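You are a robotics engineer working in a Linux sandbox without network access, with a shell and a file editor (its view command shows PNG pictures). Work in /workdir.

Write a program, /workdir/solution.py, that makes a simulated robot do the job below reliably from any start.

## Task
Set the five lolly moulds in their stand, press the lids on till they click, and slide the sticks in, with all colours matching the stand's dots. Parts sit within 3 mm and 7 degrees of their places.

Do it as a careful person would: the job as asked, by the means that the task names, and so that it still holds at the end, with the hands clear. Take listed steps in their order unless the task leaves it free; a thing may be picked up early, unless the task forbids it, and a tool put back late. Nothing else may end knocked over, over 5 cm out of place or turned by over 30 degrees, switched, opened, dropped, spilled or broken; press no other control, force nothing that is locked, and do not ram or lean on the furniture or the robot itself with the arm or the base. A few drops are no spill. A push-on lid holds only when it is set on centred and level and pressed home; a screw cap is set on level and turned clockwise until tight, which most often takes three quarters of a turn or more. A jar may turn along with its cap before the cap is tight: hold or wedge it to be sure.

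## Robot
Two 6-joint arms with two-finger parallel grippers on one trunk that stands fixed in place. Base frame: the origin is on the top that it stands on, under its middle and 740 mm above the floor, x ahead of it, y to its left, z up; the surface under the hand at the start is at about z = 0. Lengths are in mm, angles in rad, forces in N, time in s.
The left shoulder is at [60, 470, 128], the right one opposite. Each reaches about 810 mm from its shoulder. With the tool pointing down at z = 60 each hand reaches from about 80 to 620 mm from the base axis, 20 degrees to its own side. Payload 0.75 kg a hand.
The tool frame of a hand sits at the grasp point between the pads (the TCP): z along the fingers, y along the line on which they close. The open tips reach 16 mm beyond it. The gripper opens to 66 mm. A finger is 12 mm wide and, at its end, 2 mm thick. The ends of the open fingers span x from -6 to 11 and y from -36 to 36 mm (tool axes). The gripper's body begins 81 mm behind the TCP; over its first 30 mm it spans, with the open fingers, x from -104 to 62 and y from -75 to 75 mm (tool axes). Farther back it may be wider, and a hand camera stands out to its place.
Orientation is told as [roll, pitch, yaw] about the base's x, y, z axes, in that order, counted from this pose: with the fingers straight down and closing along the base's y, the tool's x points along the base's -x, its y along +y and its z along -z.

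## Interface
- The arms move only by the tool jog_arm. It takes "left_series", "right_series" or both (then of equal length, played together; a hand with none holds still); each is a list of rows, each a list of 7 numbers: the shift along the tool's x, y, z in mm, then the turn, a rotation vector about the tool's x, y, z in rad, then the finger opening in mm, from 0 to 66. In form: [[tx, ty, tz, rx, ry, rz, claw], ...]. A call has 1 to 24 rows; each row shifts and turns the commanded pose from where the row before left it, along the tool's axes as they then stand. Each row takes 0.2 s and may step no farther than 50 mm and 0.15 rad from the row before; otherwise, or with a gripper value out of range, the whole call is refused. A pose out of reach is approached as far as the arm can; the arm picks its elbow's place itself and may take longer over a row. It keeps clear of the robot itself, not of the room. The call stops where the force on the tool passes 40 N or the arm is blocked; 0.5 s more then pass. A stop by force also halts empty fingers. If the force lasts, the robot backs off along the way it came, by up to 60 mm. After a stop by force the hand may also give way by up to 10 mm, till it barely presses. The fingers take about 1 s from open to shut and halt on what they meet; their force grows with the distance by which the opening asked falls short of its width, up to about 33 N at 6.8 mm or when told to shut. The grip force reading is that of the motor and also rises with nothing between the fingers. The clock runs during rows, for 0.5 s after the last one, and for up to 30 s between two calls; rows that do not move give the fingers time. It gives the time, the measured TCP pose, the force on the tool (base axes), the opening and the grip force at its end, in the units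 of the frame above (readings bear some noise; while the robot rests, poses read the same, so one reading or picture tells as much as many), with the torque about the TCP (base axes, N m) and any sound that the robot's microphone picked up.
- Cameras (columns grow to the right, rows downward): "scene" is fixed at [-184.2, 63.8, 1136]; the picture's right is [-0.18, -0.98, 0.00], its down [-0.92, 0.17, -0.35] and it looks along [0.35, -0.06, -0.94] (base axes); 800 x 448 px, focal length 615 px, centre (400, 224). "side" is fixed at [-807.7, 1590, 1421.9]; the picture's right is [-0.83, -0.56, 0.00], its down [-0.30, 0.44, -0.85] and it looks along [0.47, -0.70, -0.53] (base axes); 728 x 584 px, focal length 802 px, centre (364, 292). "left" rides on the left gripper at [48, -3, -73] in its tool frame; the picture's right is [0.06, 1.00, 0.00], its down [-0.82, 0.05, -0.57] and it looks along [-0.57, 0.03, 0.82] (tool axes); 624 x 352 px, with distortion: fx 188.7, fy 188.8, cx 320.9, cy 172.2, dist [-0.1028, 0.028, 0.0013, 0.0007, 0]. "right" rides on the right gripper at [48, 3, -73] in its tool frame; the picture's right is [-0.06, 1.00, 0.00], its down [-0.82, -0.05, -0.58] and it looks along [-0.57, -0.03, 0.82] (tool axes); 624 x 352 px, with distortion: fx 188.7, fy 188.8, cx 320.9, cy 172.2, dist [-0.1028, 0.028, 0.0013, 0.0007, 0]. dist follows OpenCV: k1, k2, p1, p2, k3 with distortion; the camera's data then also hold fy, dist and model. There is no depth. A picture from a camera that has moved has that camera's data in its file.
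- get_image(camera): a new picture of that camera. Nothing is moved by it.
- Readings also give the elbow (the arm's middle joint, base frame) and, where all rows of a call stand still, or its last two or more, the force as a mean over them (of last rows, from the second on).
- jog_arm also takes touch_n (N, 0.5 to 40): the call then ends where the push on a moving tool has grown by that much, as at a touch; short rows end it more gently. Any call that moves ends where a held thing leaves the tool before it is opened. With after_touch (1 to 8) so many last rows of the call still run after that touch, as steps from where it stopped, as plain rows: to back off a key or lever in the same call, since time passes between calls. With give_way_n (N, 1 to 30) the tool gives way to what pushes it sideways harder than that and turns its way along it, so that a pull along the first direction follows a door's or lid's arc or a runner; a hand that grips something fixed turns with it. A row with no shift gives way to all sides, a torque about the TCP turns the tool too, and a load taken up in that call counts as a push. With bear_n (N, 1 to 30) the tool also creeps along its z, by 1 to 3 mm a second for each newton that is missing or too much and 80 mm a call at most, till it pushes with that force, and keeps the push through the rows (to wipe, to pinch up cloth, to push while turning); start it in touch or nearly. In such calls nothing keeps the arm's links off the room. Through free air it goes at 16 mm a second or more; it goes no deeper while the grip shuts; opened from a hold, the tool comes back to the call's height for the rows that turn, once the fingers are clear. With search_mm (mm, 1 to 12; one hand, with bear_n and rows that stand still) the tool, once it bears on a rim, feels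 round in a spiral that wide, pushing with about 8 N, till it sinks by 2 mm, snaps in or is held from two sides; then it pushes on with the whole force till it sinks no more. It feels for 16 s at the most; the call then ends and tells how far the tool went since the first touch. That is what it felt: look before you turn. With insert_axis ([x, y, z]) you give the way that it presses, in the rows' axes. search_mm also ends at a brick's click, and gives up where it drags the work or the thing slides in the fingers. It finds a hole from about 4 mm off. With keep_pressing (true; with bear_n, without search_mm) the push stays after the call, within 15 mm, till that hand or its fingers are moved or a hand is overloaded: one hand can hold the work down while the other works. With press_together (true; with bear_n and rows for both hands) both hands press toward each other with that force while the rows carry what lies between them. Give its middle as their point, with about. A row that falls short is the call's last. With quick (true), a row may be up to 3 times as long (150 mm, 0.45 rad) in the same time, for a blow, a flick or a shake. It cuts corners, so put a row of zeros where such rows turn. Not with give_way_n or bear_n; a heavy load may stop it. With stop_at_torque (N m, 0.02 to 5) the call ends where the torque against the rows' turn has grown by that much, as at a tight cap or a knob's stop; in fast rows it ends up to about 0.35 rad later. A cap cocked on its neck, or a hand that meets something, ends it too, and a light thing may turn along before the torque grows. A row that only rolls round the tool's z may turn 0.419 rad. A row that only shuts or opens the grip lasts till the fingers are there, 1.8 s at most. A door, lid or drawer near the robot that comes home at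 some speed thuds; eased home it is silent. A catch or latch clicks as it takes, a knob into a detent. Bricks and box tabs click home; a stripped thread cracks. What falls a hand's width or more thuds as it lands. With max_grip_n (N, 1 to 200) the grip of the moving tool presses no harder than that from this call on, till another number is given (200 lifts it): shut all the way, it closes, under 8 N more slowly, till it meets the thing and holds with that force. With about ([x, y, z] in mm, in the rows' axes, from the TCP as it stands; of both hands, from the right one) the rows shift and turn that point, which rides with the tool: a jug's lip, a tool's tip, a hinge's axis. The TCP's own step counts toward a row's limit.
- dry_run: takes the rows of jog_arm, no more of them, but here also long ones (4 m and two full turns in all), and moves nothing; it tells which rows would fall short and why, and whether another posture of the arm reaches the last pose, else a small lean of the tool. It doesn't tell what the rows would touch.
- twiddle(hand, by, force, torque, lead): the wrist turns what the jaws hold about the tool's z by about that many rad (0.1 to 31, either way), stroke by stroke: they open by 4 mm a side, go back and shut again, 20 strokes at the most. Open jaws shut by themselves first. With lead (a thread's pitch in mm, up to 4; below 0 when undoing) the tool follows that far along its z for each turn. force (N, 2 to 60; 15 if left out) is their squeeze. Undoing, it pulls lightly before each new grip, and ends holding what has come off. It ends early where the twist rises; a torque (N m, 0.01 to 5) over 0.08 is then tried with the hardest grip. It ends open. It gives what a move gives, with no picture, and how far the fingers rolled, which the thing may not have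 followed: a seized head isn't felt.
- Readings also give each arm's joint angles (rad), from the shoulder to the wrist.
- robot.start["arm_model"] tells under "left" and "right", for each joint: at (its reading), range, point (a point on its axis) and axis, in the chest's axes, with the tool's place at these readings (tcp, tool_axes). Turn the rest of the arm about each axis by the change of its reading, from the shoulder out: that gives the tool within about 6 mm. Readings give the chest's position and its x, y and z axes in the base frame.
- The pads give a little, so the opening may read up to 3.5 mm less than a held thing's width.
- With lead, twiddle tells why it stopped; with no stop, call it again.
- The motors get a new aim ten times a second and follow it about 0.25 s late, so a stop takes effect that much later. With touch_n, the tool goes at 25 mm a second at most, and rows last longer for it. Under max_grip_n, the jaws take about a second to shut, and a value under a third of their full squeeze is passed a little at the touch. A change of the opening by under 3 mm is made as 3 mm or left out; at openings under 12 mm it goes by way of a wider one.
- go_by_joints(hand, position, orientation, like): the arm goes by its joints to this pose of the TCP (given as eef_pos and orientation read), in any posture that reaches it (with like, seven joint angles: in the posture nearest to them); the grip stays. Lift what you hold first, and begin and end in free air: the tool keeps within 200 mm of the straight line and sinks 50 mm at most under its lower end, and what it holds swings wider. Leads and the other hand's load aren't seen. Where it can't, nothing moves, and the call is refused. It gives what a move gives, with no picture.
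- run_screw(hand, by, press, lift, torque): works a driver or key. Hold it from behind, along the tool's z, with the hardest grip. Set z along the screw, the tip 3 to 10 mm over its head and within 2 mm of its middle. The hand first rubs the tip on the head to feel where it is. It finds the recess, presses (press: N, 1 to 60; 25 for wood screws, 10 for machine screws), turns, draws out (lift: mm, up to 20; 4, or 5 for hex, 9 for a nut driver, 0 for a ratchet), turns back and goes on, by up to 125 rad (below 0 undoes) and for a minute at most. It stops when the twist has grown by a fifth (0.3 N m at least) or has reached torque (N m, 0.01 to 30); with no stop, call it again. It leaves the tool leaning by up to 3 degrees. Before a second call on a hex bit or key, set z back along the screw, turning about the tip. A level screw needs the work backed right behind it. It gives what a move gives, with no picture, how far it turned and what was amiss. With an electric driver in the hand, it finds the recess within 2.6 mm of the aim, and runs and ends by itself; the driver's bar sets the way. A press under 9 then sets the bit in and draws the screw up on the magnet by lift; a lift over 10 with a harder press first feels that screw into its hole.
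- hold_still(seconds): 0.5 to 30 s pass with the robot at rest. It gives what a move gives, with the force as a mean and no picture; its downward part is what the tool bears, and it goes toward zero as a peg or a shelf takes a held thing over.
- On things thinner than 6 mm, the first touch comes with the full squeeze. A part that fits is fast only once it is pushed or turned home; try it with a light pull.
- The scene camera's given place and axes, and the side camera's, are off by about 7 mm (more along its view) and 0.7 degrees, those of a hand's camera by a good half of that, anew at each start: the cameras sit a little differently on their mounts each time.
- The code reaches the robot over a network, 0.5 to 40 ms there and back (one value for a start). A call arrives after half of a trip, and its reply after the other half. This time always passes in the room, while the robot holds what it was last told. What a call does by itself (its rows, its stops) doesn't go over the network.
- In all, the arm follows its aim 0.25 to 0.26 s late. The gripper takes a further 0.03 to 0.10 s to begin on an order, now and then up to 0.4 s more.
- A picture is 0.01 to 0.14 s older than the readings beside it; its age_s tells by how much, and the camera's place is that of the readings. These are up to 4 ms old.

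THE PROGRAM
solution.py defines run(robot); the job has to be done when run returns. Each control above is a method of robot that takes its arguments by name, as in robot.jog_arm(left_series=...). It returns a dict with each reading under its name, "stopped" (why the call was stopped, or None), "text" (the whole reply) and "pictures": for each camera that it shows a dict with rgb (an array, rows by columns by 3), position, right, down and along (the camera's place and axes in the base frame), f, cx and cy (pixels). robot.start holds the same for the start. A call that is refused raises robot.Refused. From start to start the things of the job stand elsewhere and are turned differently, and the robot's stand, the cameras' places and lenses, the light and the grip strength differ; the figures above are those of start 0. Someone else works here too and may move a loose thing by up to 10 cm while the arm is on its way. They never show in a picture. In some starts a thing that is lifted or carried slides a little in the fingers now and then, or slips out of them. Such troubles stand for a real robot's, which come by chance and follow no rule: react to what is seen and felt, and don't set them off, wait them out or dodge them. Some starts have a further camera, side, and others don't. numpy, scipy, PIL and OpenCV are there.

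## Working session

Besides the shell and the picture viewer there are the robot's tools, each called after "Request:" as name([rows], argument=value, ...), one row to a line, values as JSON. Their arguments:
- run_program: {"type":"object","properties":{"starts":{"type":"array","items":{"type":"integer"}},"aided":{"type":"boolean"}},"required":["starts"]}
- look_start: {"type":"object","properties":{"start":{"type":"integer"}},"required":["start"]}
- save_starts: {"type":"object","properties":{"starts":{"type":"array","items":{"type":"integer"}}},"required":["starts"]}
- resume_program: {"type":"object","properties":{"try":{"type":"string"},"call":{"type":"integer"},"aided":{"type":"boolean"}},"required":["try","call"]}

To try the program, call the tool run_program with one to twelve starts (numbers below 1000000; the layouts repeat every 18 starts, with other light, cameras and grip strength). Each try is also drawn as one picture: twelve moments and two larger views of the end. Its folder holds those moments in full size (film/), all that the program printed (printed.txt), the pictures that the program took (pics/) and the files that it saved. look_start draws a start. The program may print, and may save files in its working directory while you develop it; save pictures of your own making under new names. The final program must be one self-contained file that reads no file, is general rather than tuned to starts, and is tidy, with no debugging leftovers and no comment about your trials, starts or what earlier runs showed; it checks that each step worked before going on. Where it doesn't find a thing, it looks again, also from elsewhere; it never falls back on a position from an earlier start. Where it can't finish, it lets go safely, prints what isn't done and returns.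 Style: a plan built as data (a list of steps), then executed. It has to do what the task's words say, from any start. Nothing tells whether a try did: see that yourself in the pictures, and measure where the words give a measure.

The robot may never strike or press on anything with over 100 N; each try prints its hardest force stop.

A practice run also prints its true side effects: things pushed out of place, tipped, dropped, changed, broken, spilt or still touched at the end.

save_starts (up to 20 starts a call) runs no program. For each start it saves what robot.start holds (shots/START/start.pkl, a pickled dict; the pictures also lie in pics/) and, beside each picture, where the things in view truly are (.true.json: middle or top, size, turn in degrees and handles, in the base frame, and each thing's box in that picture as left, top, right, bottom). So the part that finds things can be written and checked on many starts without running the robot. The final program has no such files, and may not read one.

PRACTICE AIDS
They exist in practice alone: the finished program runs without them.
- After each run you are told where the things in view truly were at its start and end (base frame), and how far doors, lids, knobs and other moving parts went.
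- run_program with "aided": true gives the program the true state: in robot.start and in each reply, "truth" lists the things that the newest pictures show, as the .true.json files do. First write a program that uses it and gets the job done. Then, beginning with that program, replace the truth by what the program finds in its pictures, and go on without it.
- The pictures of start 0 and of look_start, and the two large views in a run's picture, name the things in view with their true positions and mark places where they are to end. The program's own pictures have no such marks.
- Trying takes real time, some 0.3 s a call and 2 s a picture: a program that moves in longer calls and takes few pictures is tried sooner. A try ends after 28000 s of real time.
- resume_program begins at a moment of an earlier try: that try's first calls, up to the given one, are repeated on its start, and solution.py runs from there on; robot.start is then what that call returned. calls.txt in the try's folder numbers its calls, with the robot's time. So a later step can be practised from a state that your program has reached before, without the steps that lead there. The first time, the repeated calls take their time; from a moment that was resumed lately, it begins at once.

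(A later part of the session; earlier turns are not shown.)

View /workdir/v/rights.png

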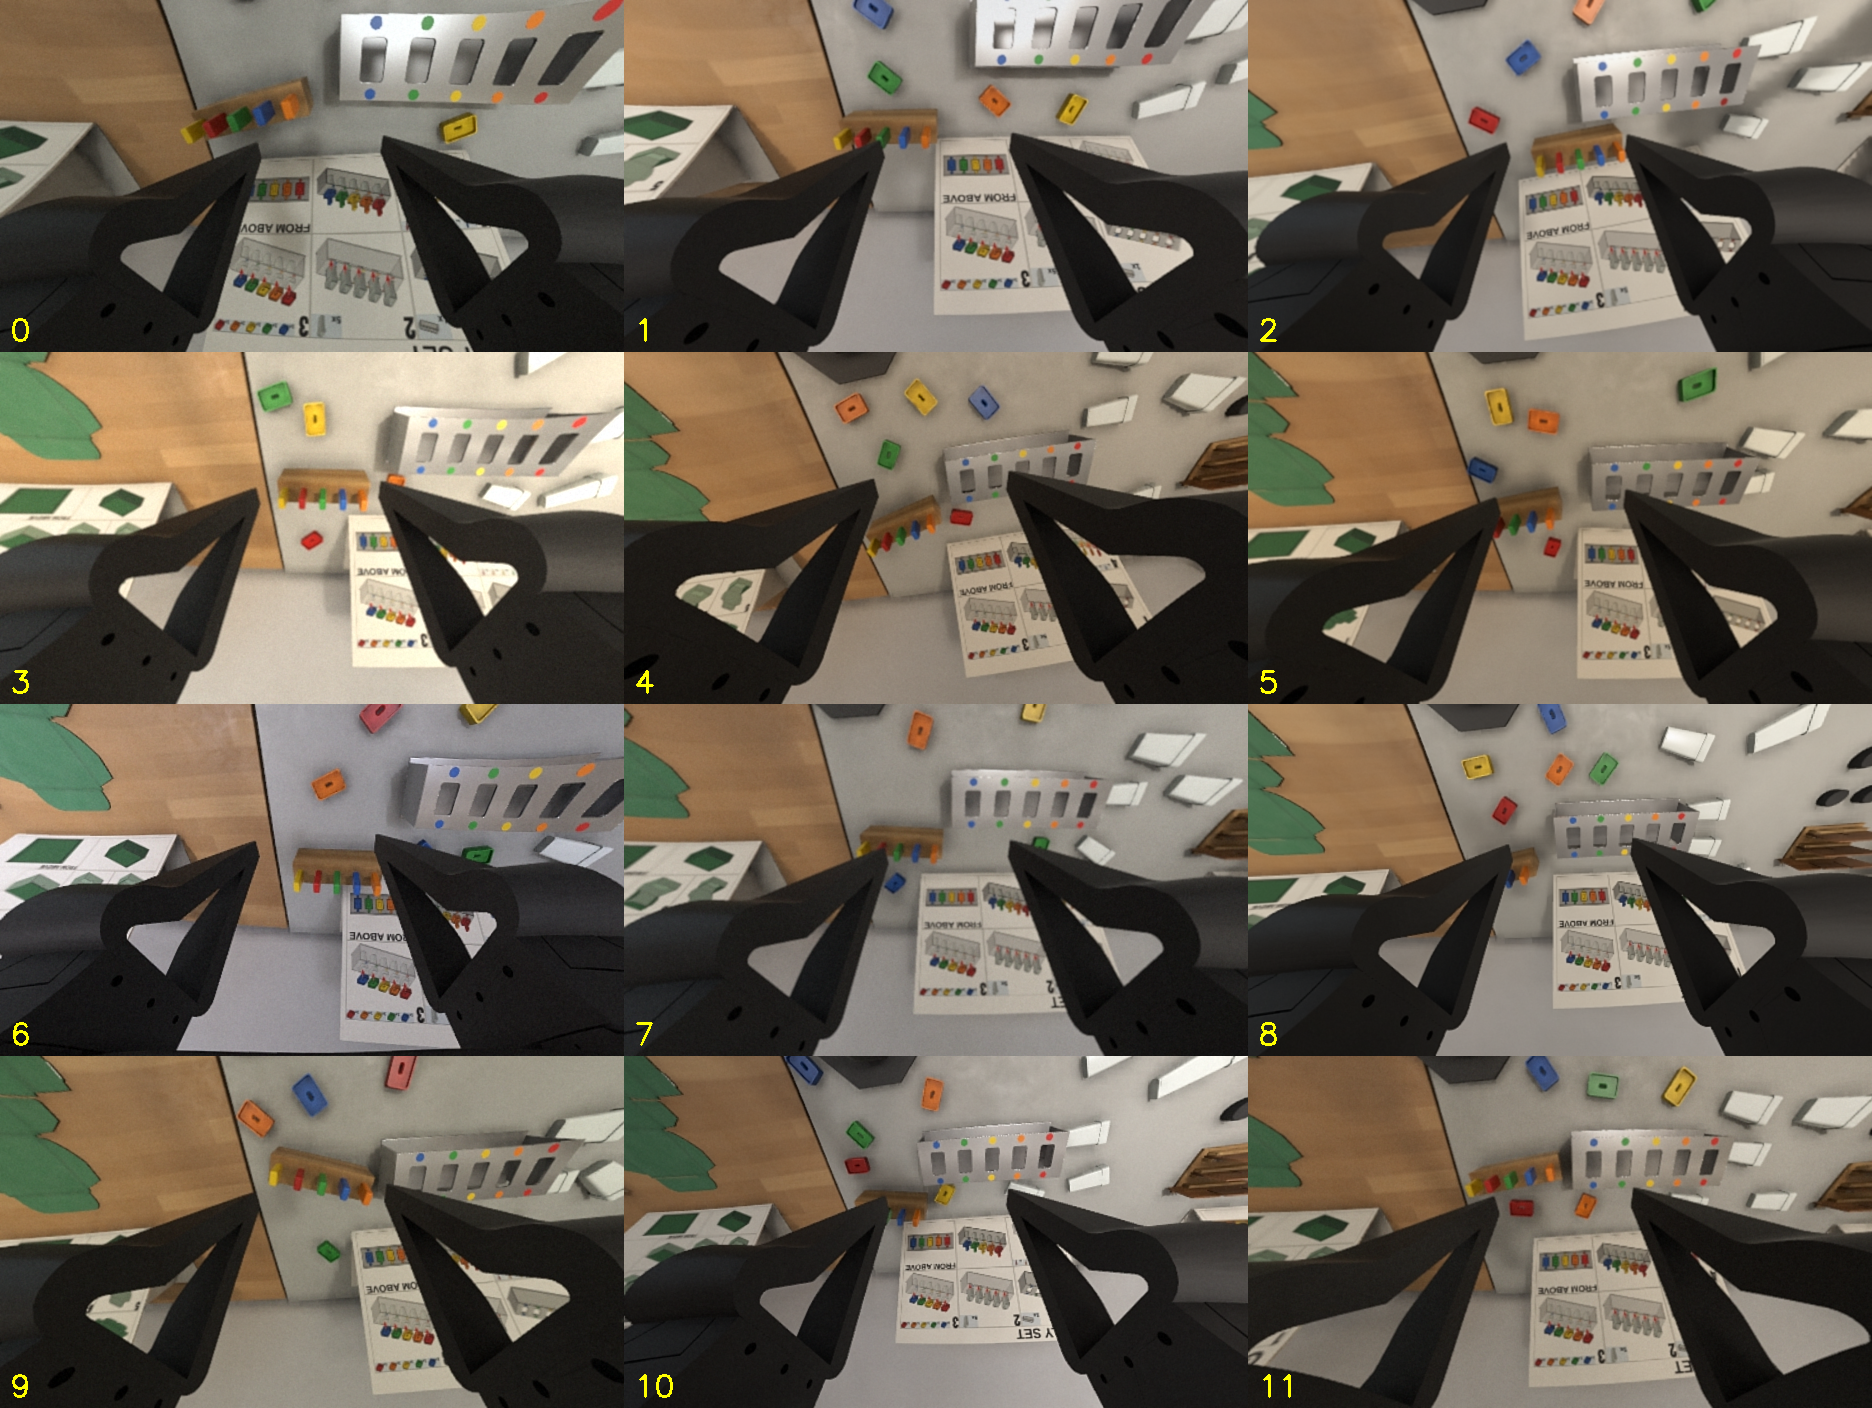

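View /workdir/runs/002_start2/pics/000_scene.png

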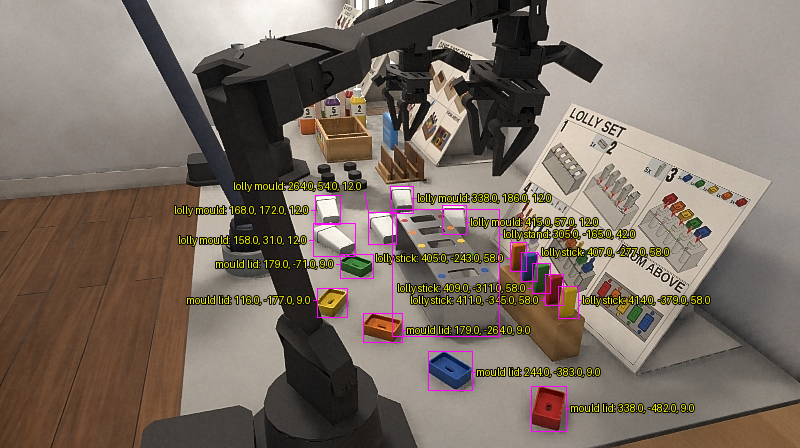

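View /workdir/shots/2/pics/000_left.png

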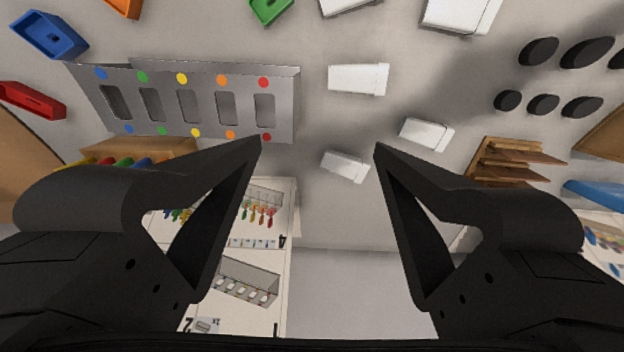

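```bash
cd /workdir; cat > solution.py <<'E'
import numpy as np, pickle, os, time
def run(robot):
    print(os.getcwd(), [k for k in dir(robot) if not k.startswith('_')])
    print(robot.start.get('truth'))
    r=robot.jog_arm(right_series=[[0,40,0,0,0,0,66]]*4)
    print(r['text']); print(list(r), list(r['pictures']))
    r=robot.jog_arm(right_series=[[0,0,0,0,0,0,66]]*2)
    print(r['text'])
    r=robot.jog_arm(right_series=[[0,0,0,0,0,0,66]]*2)
    print(r['text'])
    r=robot.jog_arm(right_series=[[0,0,40,0,0,0,66]]*3)
    print(r['text'])
    r=robot.get_image(camera='right')
    print(r['text']); print(list(r), list(r['pictures'])); print(r.get('truth'))
    r=robot.dry_run(right_series=[[0,500,0,0,0,0,66],[0,300,0,0,0,0,66]])
    print(r['text']); print(list(r))
    r=robot.hold_still(seconds=1)
    print(r['text'])
    r=robot.go_by_joints(hand='right',position=[300,-200,250],orientation=[0,0,1.57])
    print(r['text'])
    r=robot.get_image(camera='right')
    r=robot.get_image(camera='scene')
E
```

```text
(no output)
```

Request:
run_program(starts=[2], aided=true)

```text
start 2: the program ran to its end; ended at 8 s after 10 calls; force stops 0; side effects: none; picture: runs/003_start2/film.png
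truly, at the start (base frame, mm): lolly mould middle [158.0, 31.0, 12.0], turned 115.0 degrees; lolly stick middle [411.0, -345.0, 58.0], turned -86.0 degrees; lolly mould middle [264.0, 54.0, 12.0], turned 94.0 degrees; lolly stick middle [405.0, -243.0, 58.0], turned -86.0 degrees; lolly mould middle [415.0, 57.0, 12.0], turned 75.0 degrees; lolly stick middle [414.0, -379.0, 58.0], turned -86.0 degrees; lolly mould middle [168.0, 172.0, 12.0], turned 90.0 degrees; lolly stick middle [409.0, -311.0, 58.0], turned -86.0 degrees; lolly mould middle [338.0, 186.0, 12.0], turned 81.0 degrees; lolly stick middle [407.0, -277.0, 58.0], turned -86.0 degrees; mould lid middle [338.0, -482.0, 9.0], turned 143.0 degrees; mould lid middle [179.0, -264.0, 9.0], turned 52.0 degrees; mould lid middle [116.0, -177.0, 9.0], turned 143.0 degrees; mould lid middle [179.0, -71.0, 9.0], turned -141.0 degrees; mould lid middle [244.0, -383.0, 9.0], turned -151.0 degrees; lolly stand middle [305.0, -165.0, 42.0], turned -90.0 degrees
truly, at the end (base frame, mm): lolly mould middle [158.0, 31.0, 12.0], turned 115.0 degrees; lolly stick middle [411.0, -345.0, 58.0], turned -86.0 degrees; lolly mould middle [264.0, 54.0, 12.0], turned 94.0 degrees; lolly stick middle [405.0, -243.0, 58.0], turned -86.0 degrees; lolly mould middle [415.0, 57.0, 12.0], turned 75.0 degrees; lolly stick middle [414.0, -379.0, 58.0], turned -86.0 degrees; lolly mould middle [168.0, 172.0, 12.0], turned 90.0 degrees; lolly stick middle [409.0, -311.0, 58.0], turned -86.0 degrees; lolly mould middle [338.0, 186.0, 12.0], turned 81.0 degrees; lolly stick middle [407.0, -277.0, 58.0], turned -86.0 degrees; mould lid middle [338.0, -482.0, 9.0], turned 143.0 degrees; mould lid middle [179.0, -264.0, 9.0], turned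 52.0 degrees; mould lid middle [116.0, -177.0, 9.0], turned 143.0 degrees; mould lid middle [179.0, -71.0, 9.0], turned -141.0 degrees; mould lid middle [244.0, -383.0, 9.0], turned -151.0 degrees; lolly stand middle [305.0, -165.0, 42.0], turned -90.0 degrees
09.0]}, {'name': 'mould lid', 'centre': [338.0, -482.0, 9.0], 'size': [34.0, 52.0, 17.0], 'yaw': 143.0, 'tilt': 0, 'foot_top_z': [0.0, 17.0]}, {'name': 'mould lid', 'centre': [179.0, -264.0, 9.0], 'size': [34.0, 52.0, 17.0], 'yaw': 52.0, 'tilt': 0, 'foot_top_z': [0.0, 17.0]}, {'name': 'mould lid', 'centre': [116.0, -177.0, 9.0], 'size': [34.0, 52.0, 17.0], 'yaw': 143.0, 'tilt': 0, 'foot_top_z': [0.0, 17.0]}, {'name': 'mould lid', 'centre': [179.0, -71.0, 9.0], 'size': [34.0, 52.0, 17.0], 'yaw': -141.0, 'tilt': 0, 'foot_top_z': [0.0, 17.0]}, {'name': 'mould lid', 'centre': [244.0, -383.0, 9.0], 'size': [34.0, 52.0, 17.0], 'yaw': -151.0, 'tilt': 0, 'foot_top_z': [0.0, 17.0]}, {'name': 'lolly stand', 'centre': [305.0, -165.0, 42.0], 'size': [270.0, 100.0, 84.0], 'yaw': -90.0, 'tilt': 0, 'foot_top_z': [0.0, 84.0]}]
right hand would fall short: row 1, 2 (row 1: the arm would meet the other arm; short by 443.0 mm and 0.0 rad; no clear posture reaches the last pose from here)
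['stopped', 'text', 'right hand would fall short', 'truth', 'pictures']
clock: 5.9
left_eef_pos: [287.9, 5.9, 236.1]
left_orientation: [0.021, 0.011, -0.007]
left_wrist_force: [-1.5, 2.5, -1.5]
left_mean force: [-1.27, 2.59, 0.52]
left_moment: [-0.11, -0.02, -0.03]
left_width: 66.0
left_grip_force: 0.2
left_joint angles: [1.114, 0.827, 0.0, 0.223, 0.0, 2.112, 1.107]
left_elbow: [175.0, 235.1, 287.0]
right_eef_pos: [307.1, -173.3, 169.1]
right_orientation: [-0.024, 0.019, 0.0]
right_wrist_force: [4.1, 4.6, 1.5]
right_mean force: [4.1, 4.11, 0.84]
right_moment: [-0.04, 0.02, 0.03]
right_width: 66.0
right_grip_force: 0.0
right_joint angles: [0.876, 0.126, 0.0, 1.611, 0.0, 1.438, 0.874]
right_elbow: [122.1, -396.1, 417.9]
chest position: [-0.1, -0.1, 128.1]
chest axes: [[1.0, 0.0, 0.0], [0.0, 1.0, 0.0], [0.0, 0.0, 1.0]]
clock: 7.8
left_eef_pos: [287.9, 5.9, 236.0]
left_orientation: [0.021, 0.011, -0.007]
left_wrist_force: [-0.7, 1.9, 0.8]
left_moment: [-0.06, -0.06, -0.03]
left_width: 66.0
left_grip_force: 0.1
left_joint angles: [1.114, 0.829, 0.0, 0.222, 0.0, 2.114, 1.107]
left_elbow: [175.0, 235.1, 287.0]
right_eef_pos: [298.5, -199.5, 235.4]
right_orientation: [0.026, 0.031, 1.567]
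right_wrist_force: [0.5, 0.4, -3.4]
right_moment: [0.0, -0.12, -0.05]
right_width: 66.0
right_grip_force: 0.3
right_joint angles: [0.848, 0.031, 0.0, 1.508, -0.002, 1.642, -0.719]
right_elbow: [106.0, -417.9, 425.8]
chest position: [-0.1, -0.1, 128.1]
chest axes: [[1.0, 0.0, 0.0], [0.0, 1.0, 0.0], [0.0, 0.0, 1.0]]
```

```bash
cd /workdir; ls -R runs/003_start2; cat runs/003_start2/calls.txt; grep -v "^left\|^chest" runs/003_start2/printed.txt | cut -c1-260
```

```text
runs/003_start2:
calls.txt
film
film.png
pics
printed.txt
solution.py

runs/003_start2/film:
00_0s.png
01_0s.png
02_6s.png
03_6s.png
04_6s.png
05_6s.png
06_8s.png
07_8s.png
08_8s.png
09_8s.png
10_8s.png
11_8s.png

runs/003_start2/pics:
000_left.json
000_left.png
000_right.json
000_right.png
000_scene.json
000_scene.png
000_side.json
000_side.png
005_right.json
005_right.png
010_right.json
010_right.png
011_scene.json
011_scene.png
1 1.4 s jog_arm
2 2.3 s jog_arm
3 3.2 s jog_arm
4 4.3 s jog_arm
5 4.4 s get_image
6 4.4 s dry_run
7 5.9 s hold_still
8 7.8 s go_by_joints
9 7.9 s get_image
10 7.9 s get_image
/workdir/runs/003_start2 ['Refused', 'start']
[{'name': 'lolly mould', 'centre': [158.0, 31.0, 12.0], 'size': [28.0, 46.0, 85.0], 'yaw': 115.0, 'tilt': 86, 'foot_top_z': [-5.0, 29.0]}, {'name': 'lolly stick', 'centre': [411.0, -345.0, 58.0], 'size': [11.0, 21.0, 103.0], 'yaw': -86.0, 'tilt': 0, 'foot_top_
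clock: 1.4
right_eef_pos: [306.9, -173.5, 290.9]
right_orientation: [-0.023, 0.017, 0.003]
right_wrist_force: [-3.5, -6.6, -5.4]
right_moment: [0.05, -0.06, 0.06]
right_width: 66.0
right_grip_force: 0.1
right_joint angles: [0.876, 0.141, 0.0, 1.18, 0.0, 1.85, 0.873]
right_elbow: [124.9, -392.0, 416.9]
right joints allow a turn about the tool's z of: [2.094, -3.84]
['stopped', 'text', 'clock', 'left_eef_pos', 'left_orientation', 'left_wrist_force', 'left_moment', 'left_width', 'left_grip_force', 'left_joint angles', 'left_elbow', 'right_eef_pos', 'right_orientation', 'right_wrist_force', 'right_moment', 'right_width', 'r
clock: 2.3
right_eef_pos: [307.1, -172.7, 291.4]
right_orientation: [-0.023, 0.017, 0.002]
right_wrist_force: [-4.7, -6.0, -5.7]
right_mean force: [-4.61, -6.38, -5.72]
right_moment: [0.07, -0.08, 0.05]
right_width: 66.0
right_grip_force: 0.1
right_joint angles: [0.878, 0.143, 0.0, 1.175, 0.0, 1.852, 0.873]
right_elbow: [125.2, -392.0, 416.0]
right joints allow a turn about the tool's z of: [2.094, -3.84]
clock: 3.2
right_eef_pos: [307.2, -172.6, 291.5]
right_orientation: [-0.023, 0.017, 0.002]
right_wrist_force: [-3.4, -5.9, -4.6]
right_mean force: [-4.39, -6.27, -5.13]
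right_moment: [0.04, -0.07, 0.04]
right_width: 66.0
right_grip_force: 0.1
right_joint angles: [0.878, 0.143, 0.0, 1.175, 0.0, 1.852, 0.873]
right_elbow: [125.2, -392.0, 416.0]
right joints allow a turn about the tool's z of: [2.094, -3.84]
clock: 4.3
right_eef_pos: [307.2, -173.2, 170.9]
right_orientation: [-0.024, 0.021, 0.0]
right_wrist_force: [4.2, 4.0, 0.0]
right_moment: [-0.05, 0.0, 0.06]
right_width: 66.0
right_grip_force: 0.1
right_joint angles: [0.876, 0.126, 0.0, 1.606, 0.0, 1.443, 0.874]
right_elbow: [122.1, -396.1, 417.9]
right joints allow a turn about the tool's z of: [2.094, -3.84]
taken
['stopped', 'text', 'taken', 'truth', 'pictures'] ['right']
[{'name': 'lolly mould', 'centre': [158.0, 31.0, 12.0], 'size': [28.0, 46.0, 85.0], 'yaw': 115.0, 'tilt': 86, 'foot_top_z': [-5.0, 29.0]}, {'name': 'lolly stick', 'centre': [411.0, -345.0, 58.0], 'size': [11.0, 21.0, 103.0], 'yaw': -86.0, 'tilt': 0, 'foot_top_
right hand would fall short: row 1, 2 (row 1: the arm would meet the other arm; short by 443.0 mm and 0.0 rad; no clear posture reaches the last pose from here)
['stopped', 'text', 'right hand would fall short', 'truth', 'pictures']
clock: 5.9
right_eef_pos: [307.1, -173.3, 169.1]
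right_orientation: [-0.024, 0.019, 0.0]
right_wrist_force: [4.1, 4.6, 1.5]
right_mean force: [4.1, 4.11, 0.84]
right_moment: [-0.04, 0.02, 0.03]
right_width: 66.0
right_grip_force: 0.0
right_joint angles: [0.876, 0.126, 0.0, 1.611, 0.0, 1.438, 0.874]
right_elbow: [122.1, -396.1, 417.9]
clock: 7.8
right_eef_pos: [298.5, -199.5, 235.4]
right_orientation: [0.026, 0.031, 1.567]
right_wrist_force: [0.5, 0.4, -3.4]
right_moment: [0.0, -0.12, -0.05]
right_width: 66.0
right_grip_force: 0.3
right_joint angles: [0.848, 0.031, 0.0, 1.508, -0.002, 1.642, -0.719]
right_elbow: [106.0, -417.9, 425.8]
```

View /workdir/runs/003_start2/film.png

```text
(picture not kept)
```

```bash
cd /workdir; cat > dev/rb.py <<'E'
import numpy as np, pickle, cv2
from scipy.spatial.transform import Rotation as Rot
np.set_printoptions(precision=3,suppress=True,linewidth=200)
def rx(a): c,s=np.cos(a),np.sin(a); return np.array([[1,0,0],[0,c,-s],[0,s,c]])
def ry(a): c,s=np.cos(a),np.sin(a); return np.array([[c,0,s],[0,1,0],[-s,0,c]])
def rz(a): c,s=np.cos(a),np.sin(a); return np.array([[c,-s,0],[s,c,0],[0,0,1]])
R0=np.diag([-1.,1,-1])
def pose(p=(0,0,0),R=np.eye(3)):
    T=np.eye(4); T[:3,:3]=R; T[:3,3]=p; return T
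def inv(T): return pose(-T[:3,:3].T@T[:3,3],T[:3,:3].T)
def rv(R): return Rot.from_matrix(R).as_rotvec()
def rm(v): return Rot.from_rotvec(v).as_matrix()
def vec(T): return np.r_[T[:3,3],rv(T[:3,:3])]
def unvec(v): return pose(v[:3],rm(v[3:6]))
def ap(T,P): return np.asarray(P)@T[:3,:3].T+T[:3,3]
def rpy(o): return rz(o[2])@ry(o[1])@rx(o[0])@R0
def torpy(R): return Rot.from_matrix(R@R0).as_euler('xyz')
SG={'right':1,'left':-1}
LO=np.array([-3.054,-1.815,.035,-3.054,-1.832,-3.054]); HI=np.array([3.054,1.221,3.106,3.054,2.199,3.054])
def fk(h,q,L=199.7):
    s=SG[h]; A=rz(s*q[0]); p=np.array([60,-470.*s,128])
    p=p+A@ry(q[1])@[60,0,300]; A=A@ry(q[1]+q[2]); p=p+A@[0,0,300]
    A=A@rz(s*q[3])@ry(q[4])@rz(s*q[5])
    return pose(p+A[:,2]*L,A)
def ik(h,T,flip=False):
    s=SG[h]; w=T[:3,3]-199.7*T[:3,2]-[60,-470*s,128]
    a=np.arctan2(w[1],w[0]); r=np.hypot(w[0],w[1]); d=np.hypot(r,w[2]); U=np.hypot(60,300); o=np.arctan2(60,300)
    c=(d*d-U*U-9e4)/(600*U)
    if abs(c)>1: return None
    e=np.arccos(c); q1=np.arctan2(r,w[2])-np.arctan2(300*np.sin(e),U+300*c)-o; q2=e+o
    W=(rz(a)@ry(q1+q2)).T@T[:3,:3]; f=-1 if flip else 1
    q4=f*np.arccos(np.clip(W[2,2],-1,1)); q3=np.arctan2(f*W[1,2],f*W[0,2]); q5=np.arctan2(f*W[2,1],-f*W[2,0])
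    return np.array([s*a,q1,q2,s*q3,q4,s*q5])
def q6(q): return np.array([q[0],q[1],q[3],q[4],q[5],q[6]])
def q7(q): return [float(v) for v in (q[0],q[1],0,q[2],q[3],q[4],q[5])]
def camT(p): 
    return pose(p['position'],Rot.from_matrix(np.c_[p['right'],p['down'],p['along']]).as_matrix())
class Arm:
    def __init__(s,robot,h):
        s.r=robot; s.h=h; s.take(robot.start); s.cmd=s.T.copy(); s.w=66.; s.log=[]
    def take(s,r):
        s.last=r; h=s.h
        s.T=pose(r[h+'_eef_pos'],rpy(r[h+'_orientation'])); s.q=q6(r[h+'_joint angles']); s.F=np.array(r[h+'_wrist_force']); s.width=r[h+'_width']
        if r.get('stopped'): print('STOP',h,r['stopped'])
        return r
    def joints(s,T,flip=False):
        q=ik(s.h,T,flip)
        r=s.r.go_by_joints(hand=s.h,position=[float(v) for v in T[:3,3]],orientation=[float(v) for v in torpy(T[:3,:3])],like=q7(q))
        s.cmd=T.copy(); return s.take(r)
    def rows(s,T,mm=45,rad=.14,w=None):
        d=vec(inv(s.cmd)@T); n=int(max(1,np.ceil(np.linalg.norm(d[:3])/mm),np.ceil(np.linalg.norm(d[3:])/rad)))
        rows=[]; c=s.cmd
        for k in range(1,n+1):
            N=s.cmd@unvec(d*k/n); rows.append([float(v) for v in vec(inv(c)@N)]+[s.w]); c=N
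        return rows
    def move(s,T,mm=45,rad=.14,still=0,**kw):
        rows=s.rows(T,mm,rad)+[[0,0,0,0,0,0,s.w]]*still
        for k in range(0,len(rows),24):
            r=s.take(s.r.jog_arm(**{s.h+'_series':rows[k:k+24]},**kw))
        s.cmd=T.copy(); return r
    def grip(s,w,**kw):
        s.w=w; return s.take(s.r.jog_arm(**{s.h+'_series':[[0,0,0,0,0,0,w]]},**kw))
    def shot(s,cam=None,tag=''):
        r=s.r.get_image(camera=cam or s.h); p=r['pictures'][cam or s.h]
        s.log.append(dict(p,T=s.T.copy(),q=s.q.copy(),cmd=s.cmd.copy(),F=s.F.copy(),truth=r.get('truth'),tag=tag,hand=s.h,cam=cam or s.h,width=s.width))
        return p
def down(x,y,z,yaw=0,pitch=0,roll=0): return pose([x,y,z],rz(yaw)@ry(pitch)@rx(roll)@R0)
E
cat > solution.py <<'E'
import sys; sys.path.insert(0,'/workdir/dev')
from rb import *
def run(robot):
    L=Arm(robot,'left'); R=Arm(robot,'right')
    print(fk('right',R.q)-R.T, ik('right',R.T)-R.q, ik('left',L.T)-L.q)
    L.joints(down(300,400,300))
    R.joints(down(300,-250,280))
    sx,sy=305,-165
    P=[(300,-250,280,0,0,0),(300,-165,220,0,0,0),(320,-165,170,0,0,0),(330,-165,140,0,0,0),(330,-100,220,0,0,0),(330,-230,220,0,0,0),
       (300,-165,240,.8,0,0),(305,-100,240,1.57,0,0),(305,-100,170,1.57,0,0),(305,-165,170,1.57,0,0),(305,-165,140,1.57,0,0),(305,-230,140,1.57,0,0),(305,-100,140,1.57,0,0),
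       (280,-100,240,2.3,0,0),(240,-165,240,3.1,0,0),(270,-130,240,1.57,0,0),(305,-165,240,1.57,-.4,0),(305,-100,240,1.57,.3,0),(280,-100,240,1.57,0,.3),(280,-100,240,1.57,0,-.3),
       (300,-165,240,0,0,0),(300,-200,240,-.8,0,0),(305,-230,240,-1.57,0,0),(305,-165,180,-1.57,0,0),(305,-165,240,0,.3,0),(280,-165,240,0,-.3,0),(305,-165,240,0,0,.3),(305,-165,240,0,0,-.3),(300,-250,280,0,0,0)]
    for p in P:
        T=down(*p); q=ik('right',T)
        R.move(T,still=2); R.shot(); print(p,vec(inv(T)@R.T),(R.q-q),R.F)
    pickle.dump(R.log,open('log.pkl','wb'))
    # small steps
    T=down(305,-165,200,1.57); R.move(T,still=2)
    for ax in range(3):
        for d in [1]*6+[-1]*12+[1]*6:
            T=T.copy(); T[ax,3]+=d; R.move(T); print(ax,T[:3,3],R.T[:3,3]-T[:3,3],rv(R.T[:3,:3]@T[:3,:3].T),R.q-ik('right',T),R.F)
E
```

```text
(no output)
```

Request:
run_program(starts=[2], aided=true)

```text
start 2: the program ran to its end; ended at 113 s after 133 calls; force stops 0; side effects: none; picture: runs/004_start2/film.png
truly, at the start (base frame, mm): lolly mould middle [158.0, 31.0, 12.0], turned 115.0 degrees; lolly stick middle [411.0, -345.0, 58.0], turned -86.0 degrees; lolly mould middle [264.0, 54.0, 12.0], turned 94.0 degrees; lolly stick middle [405.0, -243.0, 58.0], turned -86.0 degrees; lolly mould middle [415.0, 57.0, 12.0], turned 75.0 degrees; lolly stick middle [414.0, -379.0, 58.0], turned -86.0 degrees; lolly mould middle [168.0, 172.0, 12.0], turned 90.0 degrees; lolly stick middle [409.0, -311.0, 58.0], turned -86.0 degrees; lolly mould middle [338.0, 186.0, 12.0], turned 81.0 degrees; lolly stick middle [407.0, -277.0, 58.0], turned -86.0 degrees; mould lid middle [338.0, -482.0, 9.0], turned 143.0 degrees; mould lid middle [179.0, -264.0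, 9.0], turned 52.0 degrees; mould lid middle [116.0, -177.0, 9.0], turned 143.0 degrees; mould lid middle [179.0, -71.0, 9.0], turned -141.0 degrees; mould lid middle [244.0, -383.0, 9.0], turned -151.0 degrees; lolly stand middle [305.0, -165.0, 42.0], turned -90.0 degrees
truly, at the end (base frame, mm): lolly mould middle [158.0, 31.0, 12.0], turned 115.0 degrees; lolly stick middle [411.0, -345.0, 58.0], turned -86.0 degrees; lolly mould middle [264.0, 54.0, 12.0], turned 94.0 degrees; lolly stick middle [405.0, -243.0, 58.0], turned -86.0 degrees; lolly mould middle [415.0, 57.0, 12.0], turned 75.0 degrees; lolly stick middle [414.0, -379.0, 58.0], turned -86.0 degrees; lolly mould middle [168.0, 172.0, 12.0], turned 90.0 degrees; lolly stick middle [409.0, -311.0, 58.0], turned -86.0 degrees; lolly mould middle [338.0, 186.0, 12.0], turned 81.0 degrees; lolly stick middle [407.0, -277.0, 58.0], turned -86.0 degrees; mould lid middle [338.0, -482.0, 9.0], turned 143.0 degrees; mould lid middle [179.0, -264.0, 9.0], turned 52.0 degrees; mould lid middle [116.0, -177.0, 9.0], turned 143.0 degrees; mould lid middle [179.0, -71.0, 9.0], turned -141.0 degrees; mould lid middle [244.0, -383.0, 9.0], turned -151.0 degrees; lolly stand middle [305.0, -165.0, 42.0], turned -90.0 degrees
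[-0.002  0.012  0.014 -0.005  0.    -0.005] [-2.7 -5.1 -3.1]
2 [ 305. -165.  205.] [ 0.1 -3.3 -9.6] [-0.023  0.011  0.002] [-0.002  0.012  0.016 -0.005 -0.003 -0.005] [-3.1 -4.2 -3.3]
2 [ 305. -165.  206.] [ -0.2  -3.6 -10.5] [-0.024  0.012  0.001] [-0.002  0.012  0.019 -0.005 -0.005 -0.003] [-2.  -4.2 -3.5]
2 [ 305. -165.  205.] [-0.1 -3.5 -9.4] [-0.024  0.012  0.001] [-0.002  0.012  0.016 -0.005 -0.002 -0.003] [-1.4 -1.4 -1.4]
2 [ 305. -165.  204.] [ 0.3 -2.9 -8.3] [-0.021  0.011  0.001] [-0.002  0.012  0.013 -0.005  0.    -0.003] [ 0.6  0.4 -0.1]
2 [ 305. -165.  203.] [ 0.2 -2.9 -7.3] [-0.021  0.011  0.001] [-0.002  0.012  0.01  -0.005  0.003 -0.003] [ 1.1 -0.1  1. ]
2 [ 305. -165.  202.] [ 0.9 -1.8 -6.2] [-0.017  0.007  0.001] [-0.002  0.012  0.007 -0.005 -0.    -0.003] [2.5 2.1 1.6]
2 [ 305. -165.  201.] [ 1.2 -1.4 -5.2] [-0.014  0.005  0.001] [-0.002  0.012  0.004 -0.005  0.001 -0.003] [0.7 0.5 0.5]
2 [ 305. -165.  200.] [ 1.3 -0.9 -4.4] [-0.012  0.003  0.001] [-0.002  0.011  0.001 -0.005  0.    -0.003] [-0.2 -0.3  2. ]
2 [ 305. -165.  199.] [ 1.8 -0.8 -4. ] [-0.01   0.002  0.001] [-0.002  0.011 -0.001 -0.005 -0.001 -0.003] [1.4 0.7 1.6]
2 [ 305. -165.  198.] [ 1.9 -0.6 -3.2] [-0.01   0.002  0.001] [-0.002  0.011 -0.002 -0.005 -0.    -0.003] [1.3 1.  1.7]
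2 [ 305. -165.  197.] [ 1.5 -0.9 -4.3] [-0.012  0.002  0.001] [-0.002  0.011  0.002 -0.005 -0.002 -0.003] [1.7 1.6 2.1]
2 [ 305. -165.  196.] [ 1.7 -0.9 -3.9] [-0.01   0.002  0.001] [-0.002  0.01   0.001 -0.007  0.    -0.003] [1.2 0.7 3.3]
2 [ 305. -165.  195.] [ 1.2 -1.2 -4.5] [-0.012  0.003  0.001] [-0.     0.01   0.003 -0.007 -0.    -0.003] [1.8 3.6 2.4]
2 [ 305. -165.  194.] [ 1.1 -1.2 -4.5] [-0.012  0.002  0.001] [-0.     0.01   0.002 -0.007 -0.    -0.003] [2.2 2.  3.2]
2 [ 305. -165.  195.] [ 1.  -1.2 -5.7] [-0.012  0.003  0.001] [-0.     0.01   0.007 -0.007 -0.003 -0.003] [0.8 0.7 0.5]
2 [ 305. -165.  196.] [ 0.6 -1.6 -6.7] [-0.014  0.006  0.001] [-0.     0.01   0.01  -0.007 -0.004 -0.003] [-0.2 -1.  -0.1]
2 [ 305. -165.  197.] [ 0.3 -2.1 -7.7] [-0.018  0.007  0.001] [-0.     0.011  0.013 -0.007 -0.005 -0.003] [-1.9 -1.8 -1.3]
2 [ 305. -165.  198.] [ 0.  -2.4 -8.7] [-0.019  0.009  0.001] [-0.     0.011  0.016 -0.007 -0.005 -0.003] [-0.9 -2.1 -0.8]
2 [ 305. -165.  199.] [-0.6 -2.9 -9.6] [-0.021  0.01   0.001] [-0.     0.011  0.017 -0.007 -0.004 -0.003] [-2.1 -3.5 -2.4]
2 [ 305. -165.  200.] [ -0.9  -3.3 -10.4] [-0.025  0.012  0.001] [-0.     0.011  0.02  -0.007 -0.005 -0.003] [-1.6 -3.6 -2.7]
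```

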